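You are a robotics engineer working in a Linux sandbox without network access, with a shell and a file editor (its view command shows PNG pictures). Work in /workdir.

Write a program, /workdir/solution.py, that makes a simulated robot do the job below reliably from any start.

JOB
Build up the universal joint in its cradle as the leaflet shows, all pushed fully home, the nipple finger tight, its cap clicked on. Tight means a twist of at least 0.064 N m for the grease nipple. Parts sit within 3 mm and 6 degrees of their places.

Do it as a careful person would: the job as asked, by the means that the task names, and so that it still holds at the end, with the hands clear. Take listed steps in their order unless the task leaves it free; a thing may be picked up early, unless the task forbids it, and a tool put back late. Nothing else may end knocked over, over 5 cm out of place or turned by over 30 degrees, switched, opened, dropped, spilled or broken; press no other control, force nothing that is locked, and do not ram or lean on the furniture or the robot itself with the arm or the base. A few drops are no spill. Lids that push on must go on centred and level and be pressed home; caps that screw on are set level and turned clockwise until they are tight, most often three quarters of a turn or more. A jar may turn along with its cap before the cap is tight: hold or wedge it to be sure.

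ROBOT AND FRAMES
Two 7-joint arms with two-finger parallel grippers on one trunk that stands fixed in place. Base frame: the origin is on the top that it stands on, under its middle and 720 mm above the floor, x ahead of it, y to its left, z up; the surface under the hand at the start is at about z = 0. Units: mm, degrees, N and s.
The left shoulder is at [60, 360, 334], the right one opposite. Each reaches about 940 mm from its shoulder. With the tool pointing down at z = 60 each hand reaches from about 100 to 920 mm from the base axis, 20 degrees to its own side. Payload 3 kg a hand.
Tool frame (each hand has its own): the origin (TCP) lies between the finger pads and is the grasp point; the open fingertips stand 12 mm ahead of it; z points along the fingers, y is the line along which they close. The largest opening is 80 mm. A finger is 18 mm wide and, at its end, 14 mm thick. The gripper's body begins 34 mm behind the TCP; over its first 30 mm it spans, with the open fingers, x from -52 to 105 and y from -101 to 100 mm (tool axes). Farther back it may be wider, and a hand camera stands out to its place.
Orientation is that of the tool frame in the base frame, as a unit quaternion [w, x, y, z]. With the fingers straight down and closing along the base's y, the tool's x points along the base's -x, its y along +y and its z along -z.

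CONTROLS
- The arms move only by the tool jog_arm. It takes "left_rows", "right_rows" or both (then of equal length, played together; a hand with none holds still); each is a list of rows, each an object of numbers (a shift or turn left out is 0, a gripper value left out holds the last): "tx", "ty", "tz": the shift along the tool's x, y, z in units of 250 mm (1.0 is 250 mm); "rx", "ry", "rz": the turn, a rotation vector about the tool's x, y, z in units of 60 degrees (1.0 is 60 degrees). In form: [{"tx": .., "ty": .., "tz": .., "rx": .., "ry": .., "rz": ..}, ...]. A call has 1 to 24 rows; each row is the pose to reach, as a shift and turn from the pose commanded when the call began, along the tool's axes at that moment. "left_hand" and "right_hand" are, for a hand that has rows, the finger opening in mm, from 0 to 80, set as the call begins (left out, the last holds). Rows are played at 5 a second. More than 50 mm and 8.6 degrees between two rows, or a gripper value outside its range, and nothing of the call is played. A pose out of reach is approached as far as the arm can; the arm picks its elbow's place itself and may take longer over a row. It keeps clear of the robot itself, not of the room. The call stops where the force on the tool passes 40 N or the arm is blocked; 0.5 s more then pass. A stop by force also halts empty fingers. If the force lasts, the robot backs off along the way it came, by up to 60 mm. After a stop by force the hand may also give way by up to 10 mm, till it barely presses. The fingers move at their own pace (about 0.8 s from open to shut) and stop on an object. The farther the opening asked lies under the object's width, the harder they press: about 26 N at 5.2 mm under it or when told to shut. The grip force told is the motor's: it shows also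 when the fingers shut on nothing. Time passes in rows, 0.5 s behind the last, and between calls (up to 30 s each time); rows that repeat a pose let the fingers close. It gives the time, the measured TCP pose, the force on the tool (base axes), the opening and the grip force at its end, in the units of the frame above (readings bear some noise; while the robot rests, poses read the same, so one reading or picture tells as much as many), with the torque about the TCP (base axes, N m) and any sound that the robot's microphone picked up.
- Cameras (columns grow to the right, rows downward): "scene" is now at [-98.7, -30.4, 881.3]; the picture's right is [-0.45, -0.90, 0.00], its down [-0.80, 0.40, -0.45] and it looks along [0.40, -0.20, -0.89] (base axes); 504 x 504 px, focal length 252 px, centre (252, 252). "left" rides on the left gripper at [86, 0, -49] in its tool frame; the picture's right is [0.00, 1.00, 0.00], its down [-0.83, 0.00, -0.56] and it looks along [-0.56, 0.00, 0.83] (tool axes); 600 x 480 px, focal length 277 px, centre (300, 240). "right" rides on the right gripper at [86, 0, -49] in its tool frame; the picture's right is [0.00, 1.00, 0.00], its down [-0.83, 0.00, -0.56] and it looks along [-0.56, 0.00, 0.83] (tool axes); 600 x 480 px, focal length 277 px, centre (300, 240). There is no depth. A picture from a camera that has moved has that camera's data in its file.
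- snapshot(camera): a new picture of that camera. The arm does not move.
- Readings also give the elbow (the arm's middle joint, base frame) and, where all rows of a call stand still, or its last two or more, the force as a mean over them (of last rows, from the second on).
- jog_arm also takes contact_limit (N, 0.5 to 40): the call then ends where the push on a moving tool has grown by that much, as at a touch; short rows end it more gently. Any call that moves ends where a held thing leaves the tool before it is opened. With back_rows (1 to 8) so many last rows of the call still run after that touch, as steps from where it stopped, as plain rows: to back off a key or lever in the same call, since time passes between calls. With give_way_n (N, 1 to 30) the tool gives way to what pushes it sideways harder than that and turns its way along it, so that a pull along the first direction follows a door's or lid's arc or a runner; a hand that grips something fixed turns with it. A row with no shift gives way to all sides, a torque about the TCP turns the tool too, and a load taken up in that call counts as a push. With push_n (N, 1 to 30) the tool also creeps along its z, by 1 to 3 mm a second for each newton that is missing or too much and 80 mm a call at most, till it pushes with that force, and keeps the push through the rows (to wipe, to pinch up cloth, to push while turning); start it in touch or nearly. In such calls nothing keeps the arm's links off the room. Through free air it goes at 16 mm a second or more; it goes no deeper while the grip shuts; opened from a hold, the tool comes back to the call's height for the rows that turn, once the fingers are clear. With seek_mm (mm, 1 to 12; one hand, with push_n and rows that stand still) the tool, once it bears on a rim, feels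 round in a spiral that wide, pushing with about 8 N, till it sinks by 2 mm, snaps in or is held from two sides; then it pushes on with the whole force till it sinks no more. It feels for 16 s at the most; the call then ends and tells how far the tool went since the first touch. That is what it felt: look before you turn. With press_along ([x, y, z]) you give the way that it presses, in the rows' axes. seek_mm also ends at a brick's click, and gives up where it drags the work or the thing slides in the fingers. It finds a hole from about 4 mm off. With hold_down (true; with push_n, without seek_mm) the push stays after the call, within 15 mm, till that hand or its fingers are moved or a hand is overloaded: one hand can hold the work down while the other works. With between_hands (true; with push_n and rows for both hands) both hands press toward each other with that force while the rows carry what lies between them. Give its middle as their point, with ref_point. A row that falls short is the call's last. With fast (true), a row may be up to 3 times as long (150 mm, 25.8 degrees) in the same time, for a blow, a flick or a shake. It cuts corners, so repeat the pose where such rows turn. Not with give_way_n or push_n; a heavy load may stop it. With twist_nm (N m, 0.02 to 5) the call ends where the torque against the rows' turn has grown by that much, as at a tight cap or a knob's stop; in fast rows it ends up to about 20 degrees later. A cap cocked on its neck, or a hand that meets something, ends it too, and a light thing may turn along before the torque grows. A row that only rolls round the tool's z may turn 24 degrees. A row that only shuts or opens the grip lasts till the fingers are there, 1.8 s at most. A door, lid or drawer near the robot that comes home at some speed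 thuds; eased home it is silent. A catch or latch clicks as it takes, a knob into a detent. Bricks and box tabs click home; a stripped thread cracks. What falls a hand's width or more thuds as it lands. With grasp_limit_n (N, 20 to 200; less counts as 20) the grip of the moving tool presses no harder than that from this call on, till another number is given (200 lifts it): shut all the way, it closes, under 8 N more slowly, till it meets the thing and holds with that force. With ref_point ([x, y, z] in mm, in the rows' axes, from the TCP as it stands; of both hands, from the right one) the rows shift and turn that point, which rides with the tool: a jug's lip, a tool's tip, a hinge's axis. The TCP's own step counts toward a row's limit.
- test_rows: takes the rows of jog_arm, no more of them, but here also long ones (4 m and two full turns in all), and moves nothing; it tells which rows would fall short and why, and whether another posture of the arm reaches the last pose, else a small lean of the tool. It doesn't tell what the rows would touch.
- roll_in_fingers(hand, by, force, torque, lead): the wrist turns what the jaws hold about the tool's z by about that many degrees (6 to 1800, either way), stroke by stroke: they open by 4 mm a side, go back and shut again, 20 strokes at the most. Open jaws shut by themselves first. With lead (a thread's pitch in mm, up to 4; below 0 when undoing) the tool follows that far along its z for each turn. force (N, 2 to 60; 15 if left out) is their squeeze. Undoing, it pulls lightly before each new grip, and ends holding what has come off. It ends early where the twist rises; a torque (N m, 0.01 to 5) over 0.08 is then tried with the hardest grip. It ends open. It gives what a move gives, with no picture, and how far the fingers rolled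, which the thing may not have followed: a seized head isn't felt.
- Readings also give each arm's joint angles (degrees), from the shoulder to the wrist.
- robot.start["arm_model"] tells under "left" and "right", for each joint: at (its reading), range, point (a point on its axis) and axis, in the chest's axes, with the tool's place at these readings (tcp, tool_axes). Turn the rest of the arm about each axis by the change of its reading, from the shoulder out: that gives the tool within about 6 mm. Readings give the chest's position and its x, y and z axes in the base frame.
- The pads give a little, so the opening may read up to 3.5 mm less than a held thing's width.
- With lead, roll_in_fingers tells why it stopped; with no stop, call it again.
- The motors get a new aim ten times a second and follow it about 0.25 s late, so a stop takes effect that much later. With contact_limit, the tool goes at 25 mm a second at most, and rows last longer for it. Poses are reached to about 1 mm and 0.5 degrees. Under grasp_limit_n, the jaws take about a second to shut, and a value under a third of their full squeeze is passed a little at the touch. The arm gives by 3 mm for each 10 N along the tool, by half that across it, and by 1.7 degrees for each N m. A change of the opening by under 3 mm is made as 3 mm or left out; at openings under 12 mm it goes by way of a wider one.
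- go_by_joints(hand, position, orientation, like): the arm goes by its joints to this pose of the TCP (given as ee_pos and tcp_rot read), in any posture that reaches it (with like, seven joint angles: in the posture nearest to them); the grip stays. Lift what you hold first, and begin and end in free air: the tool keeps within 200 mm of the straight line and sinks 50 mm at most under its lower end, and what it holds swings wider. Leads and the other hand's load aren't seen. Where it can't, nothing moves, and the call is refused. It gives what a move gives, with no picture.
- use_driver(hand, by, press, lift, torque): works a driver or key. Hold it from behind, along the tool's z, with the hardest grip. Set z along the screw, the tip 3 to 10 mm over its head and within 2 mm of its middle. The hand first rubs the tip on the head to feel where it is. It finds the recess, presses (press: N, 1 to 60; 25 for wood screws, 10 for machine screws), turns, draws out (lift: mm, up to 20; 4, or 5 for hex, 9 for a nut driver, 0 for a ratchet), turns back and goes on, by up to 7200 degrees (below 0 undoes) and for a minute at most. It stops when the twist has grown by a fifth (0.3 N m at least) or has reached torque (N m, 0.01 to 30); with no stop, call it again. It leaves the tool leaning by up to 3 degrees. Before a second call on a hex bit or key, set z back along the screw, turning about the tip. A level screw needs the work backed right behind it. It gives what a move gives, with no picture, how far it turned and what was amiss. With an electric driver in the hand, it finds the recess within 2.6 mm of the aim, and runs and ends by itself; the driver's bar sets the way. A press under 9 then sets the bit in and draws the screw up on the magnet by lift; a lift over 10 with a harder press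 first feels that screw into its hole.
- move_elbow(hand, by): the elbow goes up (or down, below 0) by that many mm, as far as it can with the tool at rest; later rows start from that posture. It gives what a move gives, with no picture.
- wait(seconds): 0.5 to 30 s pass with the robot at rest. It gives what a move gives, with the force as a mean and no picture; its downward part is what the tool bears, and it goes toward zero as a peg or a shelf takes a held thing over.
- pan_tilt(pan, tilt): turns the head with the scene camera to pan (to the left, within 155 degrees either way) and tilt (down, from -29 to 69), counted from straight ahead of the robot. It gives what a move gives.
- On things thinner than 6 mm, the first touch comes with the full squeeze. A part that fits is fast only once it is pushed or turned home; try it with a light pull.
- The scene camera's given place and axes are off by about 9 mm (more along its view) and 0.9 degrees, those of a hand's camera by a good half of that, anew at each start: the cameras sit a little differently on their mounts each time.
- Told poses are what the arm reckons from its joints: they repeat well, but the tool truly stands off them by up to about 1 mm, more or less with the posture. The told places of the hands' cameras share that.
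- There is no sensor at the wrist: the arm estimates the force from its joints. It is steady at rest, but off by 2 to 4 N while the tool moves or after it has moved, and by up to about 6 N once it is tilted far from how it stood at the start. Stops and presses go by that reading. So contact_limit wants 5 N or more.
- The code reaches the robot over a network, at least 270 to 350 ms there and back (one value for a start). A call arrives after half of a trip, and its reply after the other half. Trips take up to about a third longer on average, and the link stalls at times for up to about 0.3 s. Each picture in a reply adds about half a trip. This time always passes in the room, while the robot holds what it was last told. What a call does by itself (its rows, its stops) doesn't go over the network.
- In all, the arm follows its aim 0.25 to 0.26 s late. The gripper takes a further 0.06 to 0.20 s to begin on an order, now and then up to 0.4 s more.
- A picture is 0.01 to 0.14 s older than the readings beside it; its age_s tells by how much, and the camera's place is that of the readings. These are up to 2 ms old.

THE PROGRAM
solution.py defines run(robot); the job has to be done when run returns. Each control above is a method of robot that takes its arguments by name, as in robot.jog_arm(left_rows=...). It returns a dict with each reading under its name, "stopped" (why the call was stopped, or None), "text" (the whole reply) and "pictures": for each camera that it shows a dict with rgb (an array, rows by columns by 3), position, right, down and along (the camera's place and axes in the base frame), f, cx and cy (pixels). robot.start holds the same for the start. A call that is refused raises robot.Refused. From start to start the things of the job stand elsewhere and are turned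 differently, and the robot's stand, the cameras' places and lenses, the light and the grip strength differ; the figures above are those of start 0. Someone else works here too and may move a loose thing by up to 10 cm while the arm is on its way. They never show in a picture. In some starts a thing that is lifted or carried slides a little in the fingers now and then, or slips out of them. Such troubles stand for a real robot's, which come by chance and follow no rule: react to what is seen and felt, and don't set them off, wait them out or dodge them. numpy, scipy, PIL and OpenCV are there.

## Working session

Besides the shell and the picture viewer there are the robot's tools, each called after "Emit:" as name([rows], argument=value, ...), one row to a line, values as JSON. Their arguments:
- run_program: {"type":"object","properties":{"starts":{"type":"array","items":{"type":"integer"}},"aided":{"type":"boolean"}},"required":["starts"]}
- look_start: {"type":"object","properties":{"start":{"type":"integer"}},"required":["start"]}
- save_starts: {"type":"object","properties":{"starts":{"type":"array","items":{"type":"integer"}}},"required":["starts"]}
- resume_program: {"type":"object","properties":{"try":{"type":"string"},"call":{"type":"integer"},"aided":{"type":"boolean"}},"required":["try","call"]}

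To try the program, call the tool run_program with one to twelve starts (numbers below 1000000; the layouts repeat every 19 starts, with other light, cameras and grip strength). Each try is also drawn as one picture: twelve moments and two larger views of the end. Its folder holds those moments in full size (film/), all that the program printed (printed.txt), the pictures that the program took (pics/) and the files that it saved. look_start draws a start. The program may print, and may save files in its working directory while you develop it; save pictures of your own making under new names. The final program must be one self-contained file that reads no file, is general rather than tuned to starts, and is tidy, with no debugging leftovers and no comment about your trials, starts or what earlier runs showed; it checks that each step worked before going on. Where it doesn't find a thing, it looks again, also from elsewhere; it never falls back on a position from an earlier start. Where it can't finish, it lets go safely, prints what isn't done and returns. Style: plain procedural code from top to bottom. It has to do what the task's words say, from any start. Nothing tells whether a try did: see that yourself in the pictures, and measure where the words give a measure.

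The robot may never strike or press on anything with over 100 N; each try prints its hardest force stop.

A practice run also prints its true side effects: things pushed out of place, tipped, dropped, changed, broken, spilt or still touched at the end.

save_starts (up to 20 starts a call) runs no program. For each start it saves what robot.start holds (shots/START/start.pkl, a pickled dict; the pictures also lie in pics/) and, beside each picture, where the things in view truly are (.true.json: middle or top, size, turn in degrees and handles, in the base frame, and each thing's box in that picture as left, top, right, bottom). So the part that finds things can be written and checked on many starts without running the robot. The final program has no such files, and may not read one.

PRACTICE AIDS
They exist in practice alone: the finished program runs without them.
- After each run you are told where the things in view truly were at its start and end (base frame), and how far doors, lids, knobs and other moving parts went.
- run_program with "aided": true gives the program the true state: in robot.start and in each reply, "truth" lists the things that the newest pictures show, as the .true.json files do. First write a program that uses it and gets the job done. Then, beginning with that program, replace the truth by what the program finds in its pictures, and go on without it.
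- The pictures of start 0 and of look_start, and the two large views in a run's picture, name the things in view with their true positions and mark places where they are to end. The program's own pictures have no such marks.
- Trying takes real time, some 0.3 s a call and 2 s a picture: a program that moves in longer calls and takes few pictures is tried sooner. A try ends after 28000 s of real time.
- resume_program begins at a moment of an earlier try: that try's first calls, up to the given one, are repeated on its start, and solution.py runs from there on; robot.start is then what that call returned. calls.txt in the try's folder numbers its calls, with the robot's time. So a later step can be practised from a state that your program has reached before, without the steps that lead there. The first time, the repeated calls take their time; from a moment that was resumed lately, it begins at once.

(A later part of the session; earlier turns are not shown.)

```bash
cd /workdir; wc -l src/*; cat dev/build.sh; cat src/10_geometry.py src/20_arm.py
```

```text
   75 src/10_geometry.py
  127 src/20_arm.py
  125 src/30_room.py
  233 src/40_motion.py
  220 src/50_vision.py
   78 src/55_models.py
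  129 src/60_finding.py
  110 src/65_measuring.py
  140 src/70_grips.py
  292 src/80_steps.py
   45 src/90_run.py
   41 src/dev_helpers.py
 1615 total
#!/bin/bash
# dev/build.sh [final] [extra.py]
cd /workdir
if [ "$1" = final ]; then
  cat src/[0-9]*.py | grep -v '# DEV$' | python3 -c "
import sys,re
s=sys.stdin.read()
s=re.sub(r'\n{4,}','\n\n\n',s).rstrip('\n')+'\n'
open('solution.py','w').write(s)"
else
  cat src/[0-8]*.py src/dev_helpers.py src/9*.py $1 > solution.py
fi
python3 -m py_compile solution.py
"""Builds up the universal joint: dust rings, seals, needle cups, grease nipple, dust cap.

Lengths are in mm and angles in degrees. A pose is a pair (position, rotation matrix) in the base frame.
"""
import itertools

import cv2
import numpy as np
from scipy.optimize import least_squares
from scipy.spatial.transform import Rotation

X, Y, Z = np.eye(3)
HANDS = ("left", "right")
STATE = {}


# ---------------------------------------------------------------- geometry

def unit(v):
    v = np.asarray(v, float)
    return v / np.maximum(np.linalg.norm(v, axis=-1, keepdims=True), 1e-9)


def length(v):
    return np.linalg.norm(v, axis=-1)


def turn(vector):
    """Rotation matrices of rotation vectors."""
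    return Rotation.from_rotvec(np.asarray(vector, float), degrees=True).as_matrix()


def turn_vector(matrix):
    return Rotation.from_matrix(matrix).as_rotvec(degrees=True)


def about(axis, angles):
    """Rotation matrices about one of the coordinate axes."""
    return turn(np.multiply.outer(angles, axis))


def swing(a, b):
    """The smallest rotation that takes direction a to direction b."""
    normal = np.cross(unit(a), unit(b))
    return turn(unit(normal) * np.degrees(np.arctan2(length(normal), unit(a) @ unit(b))))


def angle_between(a, b):
    return np.degrees(np.arccos(np.clip(unit(a) @ unit(b), -1, 1)))


def compose(a, b):
    return a[0] + a[1] @ b[0], a[1] @ b[1]


def inverse(a):
    return -a[1].T @ a[0], a[1].T


def shifted(pose, by):
    return pose[0] + by, pose[1]


def place(pose, points):
    return pose[0] + np.asarray(points, float) @ pose[1].T


def moved(cylinders, pose):
    return [(place(pose, centre), pose[1] @ axis, *sizes) for centre, axis, *sizes in cylinders]


def spun(pose, angle):
    """A pose turned about its own z."""
    return pose[0], pose[1] @ about(Z, angle)


# ---------------------------------------------------------------- the arms

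# The left arm is reckoned as the mirror image of the right one.
MIRROR = {"left": np.diag([1.0, -1.0, 1.0]), "right": np.eye(3)}
DOWN = np.diag([-1.0, 1.0, -1.0])
UPPER_ARM = np.array([82.5, 0.0, 316.0])
FOREARM = np.array([-82.5, 0.0, 384.0])
WRIST_TO_TCP = np.array([88.0, 0.0, -207.0])
LIMITS = np.array([[-164, 164], [-99, 99], [-164, 164], [6, 174], [-164, 164], [-33, 179], [-209, 119]], float)
PARKED = {"left": np.array([-10, -20, 0, 125, 0, 75, -10.0]), "right": np.array([15, -45, 0, 110, 0, 115, 0.0])}
FINGERTIP = 12.0
PAD_HALF_WIDTH = 8.6

# Balls (x, y, z, radius) that fill the links, each in its own frame.
SHOULDER_BALLS = [(0, -65, 0, 60), (0, 0, 0, 60), (0, 65, 0, 60)]
UPPER_BALLS = [(0, 0, 70, 58), (0, 0, 140, 58), (0, 0, 210, 58), (82, -55, 316, 58), (82, 55, 316, 58)]
FOREARM_BALLS = [(-82, 0, 100, 58), (-82, 0, 170, 56), (-82, 0, 240, 50)]
WRIST_BALLS = [(0, y, z, 48) for y in (-60, 60) for z in (-80, 0)]
FLANGE_BALLS = [(88, 0, z, 45) for z in (40, 0, -40, -80)]
HAND_BALLS = ([(x, y, -46, 12) for x in (-12, 12) for y in np.linspace(-90, 90, 19)]
              + [(0, y, -74, 29) for y in np.linspace(-75, 75, 7)]
              + [(92, 0, -72, 22), (55, 0, -80, 20), (-38, 0, -66, 20), (0, -62, -122, 26), (0, 62, -122, 26)])


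def finger_balls(opening):
    pads = [(x, y, z, 3) for x in (-6, 0, 6) for y in (3, 11.4) for z in (9, 3, -3)]
    shanks = [(0, 13, -14, 10), (0, 17, -26, 11)]
    return np.array([(x, side * (y + opening / 2), z, r) for side in (-1, 1) for x, y, z, r in pads + shanks])


def link_frames(hand, joints):
    """Origins and axes of shoulder, upper arm, forearm, wrist, flange and tool for many postures."""
    q = np.atleast_2d(joints)
    shoulder = np.tile(STATE["shoulder"][hand] @ MIRROR[hand], (len(q), 1))
    r1 = about(Z, q[:, 0])
    r3 = r1 @ about(Y, q[:, 1]) @ about(Z, q[:, 2])
    r4 = r3 @ about(Y, q[:, 3])
    r5 = r4 @ about(Z, q[:, 4])
    r6 = r5 @ about(Y, q[:, 5] - 180)
    elbow = shoulder + r3 @ UPPER_ARM
    wrist = elbow + r4 @ FOREARM
    frames = [(shoulder, r1), (shoulder, r3), (elbow, r4), (wrist, r5), (wrist, r6),
              (wrist + r6 @ WRIST_TO_TCP, r6 @ about(Z, -q[:, 6]) @ DOWN)]
    return [(p @ MIRROR[hand], MIRROR[hand] @ r @ MIRROR[hand]) for p, r in frames]


def tool_at(hand, joints):
    position, axes = link_frames(hand, joints)[-1]
    return position[0], axes[0]


def postures(hand, pose):
    """The joint angles that reach a tool pose, sampled along the last joint."""
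    mirror = MIRROR[hand]
    q7 = np.arange(LIMITS[6, 0], LIMITS[6, 1], 2.5)
    r6 = mirror @ pose[1] @ mirror @ DOWN @ about(Z, q7)
    wrist = mirror @ (pose[0] - STATE["shoulder"][hand]) - r6 @ WRIST_TO_TCP
    upper, fore = length(UPPER_ARM), length(FOREARM)
    cosine = (upper ** 2 + fore ** 2 - length(wrist) ** 2) / (2 * upper * fore)
    q4 = 180 - np.degrees(np.arccos(np.clip(cosine, -1, 1))) + angle_between(UPPER_ARM, FOREARM)
    from_forearm = about(Y, -q4) @ UPPER_ARM + FOREARM
    from_flange = np.einsum("nji,nj->ni", r6, wrist)
    sine = from_flange[:, 1] / from_forearm[:, 0]
    possible = (abs(cosine) < 1) & (abs(sine) < 1)
    roll = np.degrees(np.arcsin(np.clip(sine, -1, 1)))
    found = []
    for q5 in (-roll, roll % 360 - 180):
        from_wrist = np.einsum("nji,nj->ni", about(Z, q5), from_forearm)
        bend = np.degrees(np.arctan2(from_wrist[:, 0], from_wrist[:, 2])
                          - np.arctan2(from_flange[:, 0], from_flange[:, 2]))
        r3 = r6 @ about(Y, -bend) @ about(Z, -q5) @ about(Y, -q4)
        for sign in (1, -1):
            shoulder = np.degrees([np.arctan2(sign * r3[:, 1, 2], sign * r3[:, 0, 2]),
                                   sign * np.arccos(np.clip(r3[:, 2, 2], -1, 1)),
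                                   np.arctan2(sign * r3[:, 2, 1], -sign * r3[:, 2, 0])])
            found.append(np.c_[shoulder.T, q4, q5, bend % 360 - 180, q7][possible])
    found = np.vstack(found)
    return found[joint_room(found) > 2]


def joint_room(joints):
    """Degrees left to the nearest joint limit or to the stretched elbow."""
    room = np.minimum(joints - LIMITS[:, 0], LIMITS[:, 1] - joints).min(axis=-1)
    return np.minimum(room, joints[..., 3] - 38)


def balls_of(frames, groups):
    """Centres (postures, balls, 3) and radii of groups of balls that ride on these frames."""
    groups = [np.array(group, float) for group in groups]
    centres = [p[:, None] + group[:, :3] @ r.transpose(0, 2, 1) for (p, r), group in zip(frames, groups)]
    return np.concatenate(centres, axis=1), np.concatenate([group[:, 3] for group in groups])


def ball_gap(a, b):
    """The smallest gap between two sets of balls, for each posture."""
    p, q = a[0].astype(np.float32), b[0].astype(np.float32)
    square = (p * p).sum(-1)[:, :, None] + (q * q).sum(-1)[:, None] - 2 * p @ q.transpose(0, 2, 1)
    return (np.sqrt(abs(square)) - np.add.outer(a[1], b[1], dtype=np.float32)).min(axis=(1, 2))


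def cylinder_gap(balls, cylinders):
    """The smallest gap between balls and cylinders (centre, axis, half length, radius), for each posture."""
    centre, axis, half, radius = (np.array(column, float) for column in zip(*cylinders))
    along = balls[0] @ axis.T - (centre * axis).sum(1)
    square = (balls[0] ** 2).sum(-1)[..., None] - 2 * balls[0] @ centre.T + (centre ** 2).sum(1)
    axial, radial = abs(along) - half, np.sqrt(np.maximum(square - along ** 2, 0)) - radius
    gap = np.hypot(np.maximum(axial, 0), np.maximum(radial, 0)) + np.minimum(np.maximum(axial, radial), 0)
    return (gap - balls[1][:, None]).min(axis=(1, 2))


def robot_gap(hand, frames, other_joints):
    """How clear an arm is of itself, the bases, the mast and the other arm."""
    links = [SHOULDER_BALLS, UPPER_BALLS, FOREARM_BALLS, WRIST_BALLS, FLANGE_BALLS, HAND_BALLS[::3] + HAND_BALLS[-5:]]
    fixed = [((-60, 0, 450), Z, 450, 60)]
    for x, y, z in STATE["shoulder"].values():
        fixed += [((x, y, z - 100), Z, 100, 55), ((x, y, z - 260), Z, 74, 78)]
    outer = balls_of(frames[2:], links[2:])
    other = balls_of(link_frames(other_hand(hand), other_joints), links)
    return np.min([cylinder_gap(outer, fixed),
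                   ball_gap(balls_of(frames[3:], links[3:]), balls_of(frames[:2], links[:2])),
                   ball_gap(balls_of(frames[1:], links[1:]), other)], axis=0)


def other_hand(hand):
    return HANDS[hand == "left"]
```

```bash
cd /workdir; cat src/30_room.py src/40_motion.py
```

```text
# ---------------------------------------------------------------- the kit

# The kit's frame lies in the middle of the cross: z up, x the way that the closed ends of the cups face.
BOARD_TOP = -79.0
BOARD_THICKNESS = 15.0
BOARD_CORNERS = np.array([[-120.0, -264.0], [160.0, 256.0]])
JOURNALS = np.array([-X, Y, X, -Y])
JOURNAL_END = 64.0
JOURNAL_RADIUS = 11.0
CROSS_TOP = 17.0
PINS = [((x, y, -5), Z, 13, 3) for x in (-19.5, 19.5) for y in (-19.5, 19.5)]
CROSS_CYLINDERS = ([((0, 0, -76), Z, 3, 42), ((0, 0, -45), Z, 28, 28), ((0, 0, 0), Z, CROSS_TOP, 22)] + PINS
                   + [((0, 0, 0), axis, half, radius) for axis in (X, Y) for half, radius in ((64, 11), (31, 15))])

# For each kind of part: its radius, half its length, its width between the fingers, and how far from the middle
# of the cross it sits when home.
RADIUS = {"dust ring": 18.0, "seal": 17.5, "cup": 19.0, "nipple": 8.5, "cap": 7.0}
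HALF = {"dust ring": 2.5, "seal": 3.0, "cup": 13.5, "nipple": 13.0, "cap": 7.0}
WIDTH = {"dust ring": 5.0, "seal": 6.0, "cup": 38.0, "nipple": 15.0, "cap": 14.0}
HOME = {"dust ring": 33.5, "seal": 39.0, "cup": 55.5, "nipple": 23.0, "cap": 33.0}
RINGS = ("dust ring", "seal")
HOLDERS = {"dust ring": [(x, 149.0, -61.0) for x in (99.0, 41.0, -17.0, -75.0)],
           "seal": [(x, 229.0, -61.5) for x in (99.0, 41.0, -17.0, -75.0)],
           "cup": [(x, y, -60.0) for x in (20.0, -65.0) for y in (-229.0, -149.0)],
           "nipple": [(105.0, -150.0, -61.0)]}

# A part is a dict: its kind, what it is "on" (the kit, the cross, a hand, or None if that is not known), its pose
# there, where it last rested, the axes of the cross that are its goal and its seat for now, whether it is fast (tight or
# clicked on), and whether it is home. A part's z is its own axis, which points away from the cross once fitted.


def upright(axis):
    """Axes with z along a direction and x as far up as can be."""
    side = unit(np.cross(axis, Z)) if abs(axis[2]) < 0.99 else unit(np.cross(axis, X))
    return np.column_stack([np.cross(side, axis), side, axis])


def new_part(kind, pose):
    return {"kind": kind, "on": pose and "kit", "pose": pose, "rest": pose, "goal": None, "seat": None,
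            "misses": 0, "fast": False, "home": False}


def list_parts():
    """All parts in the order of the leaflet."""
    return [new_part(kind, (np.array(centre), about(Z, 30) if kind == "nipple" else upright(X)))
            for kind, centres in HOLDERS.items() for centre in centres] + [new_part("cap", None)]


def frame_of(name):
    return tool_pose(name) if name in HANDS else STATE[name]


def pose_of(part):
    return compose(frame_of(part["on"]), part["pose"])


def note_pose(part, on, pose):
    part.update(on=on, pose=compose(inverse(frame_of(on)), pose))


def parts_on(*names):
    return [part for part in STATE["parts"] if part["on"] in names]


def others(parts, without):
    return [part for part in parts if not any(part is gone for gone in without)]


def obstacles(without=()):
    """The cross, the holders and the parts, as cylinders."""
    slots = [((x + side * 5, y, BOARD_TOP + 5.5), Y, 20, 4.5)
             for x, y, _ in HOLDERS["dust ring"] + HOLDERS["seal"] for side in (-1, 1)]
    frames = [wall for x, y, _ in HOLDERS["cup"] for side in (-1, 1)
              for wall in (((x, y + side * 18.5, BOARD_TOP + 5), X, 19.5, 2.5),
                           ((x + side * 17, y, BOARD_TOP + 6), Y, 20.5, 3))]
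    stands = [((x, y, BOARD_TOP), Z, 13, 14) for x, y, _ in HOLDERS["nipple"]]
    things = moved(CROSS_CYLINDERS, STATE["cross"]) + moved(slots + frames + stands, STATE["kit"])
    for part in others(parts_on("kit", "cross"), without):
        things += moved([((0, 0, 0), Z, HALF[part["kind"]], RADIUS[part["kind"]])], pose_of(part))
    return things


def off_board(points):
    """How far points lie beside the board."""
    flat = place(inverse(STATE["kit"]), points)[..., :2]
    return length(flat - np.clip(flat, *BOARD_CORNERS))


def board_gap(balls):
    """The gap to the board and the table."""
    above = balls[0][..., 2] - STATE["kit"][0][2] - BOARD_TOP
    return (np.minimum(np.hypot(off_board(balls[0]), np.maximum(above, 0)), above + BOARD_THICKNESS) - balls[1]).min()


def ground_gap(balls, clutter):
    """The gap to the board and to whatever may stand round it, the higher the farther off.

    Beyond the row of seals the bench goes on, so taller things are allowed for there.
    """
    beyond = place(inverse(STATE["kit"]), balls[0])[..., 1] > BOARD_CORNERS[1, 1]
    height = np.clip(1.3 * (off_board(balls[0]) + beyond * balls[1] / 2 - 25), 0, np.maximum(clutter, beyond * 85))
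    return (balls[0][..., 2] - balls[1] - height - STATE["kit"][0][2] - BOARD_TOP).min(axis=1)


def grasp_gap(poses, openings, things):
    """How clear the hand is of these things and of the ground in these poses; below zero it would touch."""
    frame = [tuple(np.array(column) for column in zip(*poses))]
    body = balls_of(frame, [HAND_BALLS])
    fingers = balls_of(frame, [np.vstack([finger_balls(opening) for opening in openings])])
    if min(cylinder_gap(fingers, things).min(), board_gap(fingers)) < 0:
        return -1.0
    return min(cylinder_gap(body, things).min(), ground_gap(body, 15).min()) - 3


def travel_slack(hand, joints, things):
    """For many postures, how much more room there is than travelling needs: to the kit, and to the robot."""
    frames = link_frames(hand, joints)
    load = [(*part["pose"][0], 22) for part in parts_on(hand)]
    tool = np.vstack([HAND_BALLS, finger_balls(reading(hand, "opening"))[::2]] + load)
    balls = balls_of(frames[3:], [WRIST_BALLS, FLANGE_BALLS, tool])
    reach = 800 - length(frames[-1][0][:, :2] - STATE["kit"][0][:2] * 0.5)
    room = np.min([cylinder_gap(balls, things), ground_gap(balls, 265), reach], axis=0)
    return np.c_[room - 30, robot_gap(hand, frames, reading(other_hand(hand), "joint angles")) - 40]



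# ---------------------------------------------------------------- moving

def reading(hand, name):
    return np.array(STATE["readings"][f"{hand}_{name}"], float)


def tool_pose(hand):
    w, x, y, z = reading(hand, "tcp_rot")
    return reading(hand, "ee_pos"), Rotation.from_quat([x, y, z, w]).as_matrix()


def aimed_pose(hand):
    """The pose that the arm was last told to hold; rows count from there."""
    return STATE["aim"].get(hand) or tool_pose(hand)


def note_reply(hand, reply, aim=None):
    """Keeps the readings after a move, and tells whether it was played in full. Notices a part that has slipped out."""
    STATE["readings"] = reply
    STATE["heard"] += str(reply.get("heard", ""))
    played = aim is not None and not reply["stopped"] and not any("out of reach" in key for key in reply)
    STATE["aim"][hand] = aim if played else None
    for part in parts_on(hand):
        if reading(hand, "opening") < WIDTH[part["kind"]] - 3.5:
            print(f"The {part['kind']} has slipped out of the fingers.")
            part["on"] = None
    return played


def rows_to(hand, poses):
    rows = []
    for pose in poses:
        shift, axes = compose(inverse(aimed_pose(hand)), pose)
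        values = np.r_[shift / 250, turn_vector(axes) / 60]
        rows.append(dict(zip(("tx", "ty", "tz", "rx", "ry", "rz"), values.tolist())))
    return rows


def line(start, end, step):
    spin = turn_vector(end[1] @ start[1].T)
    count = int(max(length(end[0] - start[0]) / step, length(spin) / 8)) + 1
    return [(start[0] + (end[0] - start[0]) * k, turn(spin * k) @ start[1]) for k in np.arange(1, count + 1) / count]


def jog(robot, hand, poses, opening=None, **options):
    """Plays poses as rows. Tells whether the last one was reached."""
    if opening is not None:
        options[f"{hand}_hand"] = float(opening)
    reply = robot.jog_arm(**{f"{hand}_rows": rows_to(hand, poses)}, **options)
    reached = note_reply(hand, reply, poses[-1])
    debug('jog', hand, reply, poses[-1])  # DEV
    return reached


def move(robot, hand, *legs, opening=None, **options):
    """Moves the tool along straight legs (pose, mm per row). Tells whether it got to the end."""
    poses = [aimed_pose(hand)]
    for pose, step in legs:
        poses += line(poses[-1], pose, step)
    return all(jog(robot, hand, poses[k:k + 24], opening, **options) for k in range(1, len(poses), 24))


def settle(robot, hand, tolerance):
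    """Makes up for what the tool stands off its aim. Tells whether it is near enough."""
    aim = aimed_pose(hand)
    for _ in range(2):
        if tolerance < length(tool_pose(hand)[0] - aim[0]) < 5:
            STATE["aim"][hand] = None
            move(robot, hand, (aim, 5))
    return length(tool_pose(hand)[0] - aim[0]) < tolerance + 1


def set_fingers(robot, hand, opening):
    jog(robot, hand, [aimed_pose(hand)] * 3, opening)
    return float(reading(hand, "opening"))


def go_by_joints(robot, hand, joints):
    position, axes = tool_at(hand, joints)
    x, y, z, w = Rotation.from_matrix(axes).as_quat().tolist()
    try:
        reply = robot.go_by_joints(hand=hand, position=position.tolist(), orientation=[w, x, y, z],
                                   like=joints.tolist())
    except robot.Refused as e:  # DEV
        print('   refused', joints.round(), e)  # DEV
        return False  # DEV
    except robot.Refused:
        return False
    reached = note_reply(hand, reply, (position, axes))
    debug('goq', hand, reply, (position, axes), joints)  # DEV
    return reached and abs(reading(hand, "joint angles") - joints).max() < 25


def hops(hand, start, goal):
    """Splits a move of the joints into hops in which the tool keeps near a straight line."""
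    path = link_frames(hand, np.linspace(start, goal, 9))[-1][0]
    if abs(goal - start).max() < 100 and length(path - np.linspace(path[0], path[-1], 9)).max() < 35:
        return [goal]
    return hops(hand, start, (start + goal) / 2) + hops(hand, (start + goal) / 2, goal)


def find_route(hand, start, goal, seed):
    """Postures that lead from start to goal with room to spare, or None."""
    ends, things = np.array([start, goal]), obstacles()
    at_ends = travel_slack(hand, ends, things) - 2

    def free(a, b):
        joints = np.linspace(a, b, int(abs(b - a).max() / 2.5) + 2)
        needed = (at_ends + 0.3 * length(joints[:, None] - ends)[..., None]).min(axis=1)
        return (travel_slack(hand, joints, things) >= np.minimum(needed, 0)).all()

    def walk_back(node):
        return [node[0]] + (walk_back(node[1]) if node[1] else [])

    random = np.random.default_rng(seed)
    trees = [[(start, None)], [(goal, None)]]
    path = [start, goal] if seed == 0 and free(start, goal) else None
    for count in range(1500):
        if path:
            break
        side = count % 2
        aim = start + (goal - start) * random.random() + random.normal(0, min(5 + count / 6, 60), 7)
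        aim = np.clip(aim, LIMITS[:, 0] + 4, LIMITS[:, 1] - 4)
        near = min(trees[side], key=lambda node: length(node[0] - aim))
        new = near[0] + (aim - near[0]) * min(1, 60 / length(aim - near[0]))
        if free(near[0], new):
            trees[side].append((new, near))
            across = min(trees[1 - side], key=lambda node: length(node[0] - new))
            if free(new, across[0]):
                path = (walk_back(trees[side][-1])[::-1] + walk_back(across))[::1 - 2 * side]
    if path is None:
        return None
    route, at = [], 0
    while at < len(path) - 1:
        ahead = next(k for k in range(len(path) - 1, at, -1) if k == at + 1 or free(path[at], path[k]))
        route += hops(hand, path[at], path[ahead])
        at = ahead
    return route


def travel(robot, hand, joints):
    """Takes an arm to a posture through free air. Tells whether it got there with what it held."""
    load = len(parts_on(hand))
    for seed in range(3):
        route = find_route(hand, reading(hand, "joint angles"), joints, seed)
        if route is None:
            return False
        if all(go_by_joints(robot, hand, waypoint) and len(parts_on(hand)) == load for waypoint in route):
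            return True
        if len(parts_on(hand)) < load:
            return False
    return False


def park(robot, hand):
    return abs(reading(hand, "joint angles") - PARKED[hand]).max() < 10 or travel(robot, hand, PARKED[hand])


def backed(pose, by):
    return shifted(pose, -by * pose[1][:, 2])


# ---------------------------------------------------------------- choosing how to reach
# A stroke is a list of tool poses: the arm travels to the first by its joints and goes on by rows.
# An option is (merit, hand, stroke, posture to begin in); a merit is about 1 at best.

def ease(hand, joints):
    """1 where a posture leaves plenty of room, 0 or less where it leaves none."""
    gap = robot_gap(hand, link_frames(hand, joints), PARKED[other_hand(hand)])
    return np.minimum(np.minimum((gap - 20) / 30, (joint_room(joints) - 3) / 15), 1)


def effort(a, b):
    """The merit that a move between two postures costs."""
    return abs(a - b).max() / 900


def ways_to_play(hand, stroke):
    """Clearly different postures in which to begin a stroke, as (merit, posture), the best first."""
    chain = [postures(hand, stroke[0])[::2]]
    for pose in stroke[1:]:
        ahead = postures(hand, pose) if len(chain[0]) else []
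        if not len(ahead):
            return []
        steps = length(chain[-1][:, None] - ahead)
        chain = [joints[steps.min(axis=1) < 70] for joints in chain + [ahead[steps.argmin(axis=1)]]]
    if not len(chain[0]):
        return []
    first, least = chain[0], ease(hand, np.vstack(chain)).reshape(len(chain), -1).min(axis=0)
    merit = least - abs(first[:, [1, 2, 4]]).sum(axis=1) / 1000
    ways = []
    for k in np.argsort(-merit):
        if least[k] > 0 and len(ways) < 3 and all(length(first[k] - way[1]) > 60 for way in ways):
            ways.append((merit[k], first[k]))
    return ways


def ranked(hand, strokes, openings, without=()):
    """The options that a hand has to play one of these strokes, the best first."""
    options, things = [], obstacles(without)
    for stroke in strokes:
        gap = grasp_gap(stroke, openings, things)
        if gap > 0:
            cost = max(0, 1 - gap / 8) / 2 + angle_between(stroke[0][1][:, 2], -Z) / 150
            options += [(merit - cost, hand, stroke, posture) for merit, posture in ways_to_play(hand, stroke)]
    return sorted(options, key=lambda option: -option[0])


def begin_best(robot, options):
    """Takes a hand to the start of the best stroke that the robot can play. Gives hand and stroke, or None twice."""
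    def worth(option):
        merit, hand, stroke, posture = option
        aims = {**PARKED, hand: posture}
        repeats = sum(length(stroke[1][0] - tried[0]) < 15 and length(turn_vector(stroke[1][1] @ tried[1].T)) < 12
                      for tried in STATE["tried"])
        return merit - 0.3 * repeats - sum(effort(reading(arm, "joint angles"), aims[arm]) for arm in HANDS)

    load = len(parts_on(*HANDS))
    for _ in range(5):
        if not options or len(parts_on(*HANDS)) < load:
            break
        merit, hand, stroke, posture = max(options, key=worth)
        print(f'   begin {hand} merit {merit:.2f} at', stroke[1][0].round(1), 'z', stroke[1][1][:, 2].round(2), 'x', stroke[1][1][:, 0].round(2))  # DEV
        if park(robot, other_hand(hand)) and travel(robot, hand, posture):
            text = robot.test_rows(**{f"{hand}_rows": rows_to(hand, stroke)})["text"]
            STATE["tried"].append(stroke[1])
            if "short" not in text:
                return hand, stroke
            print('   stroke refused', posture.round(), text)  # DEV
        options = [option for option in options if option[1] != hand or length(option[3] - posture) > 25]
    return None, None
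```

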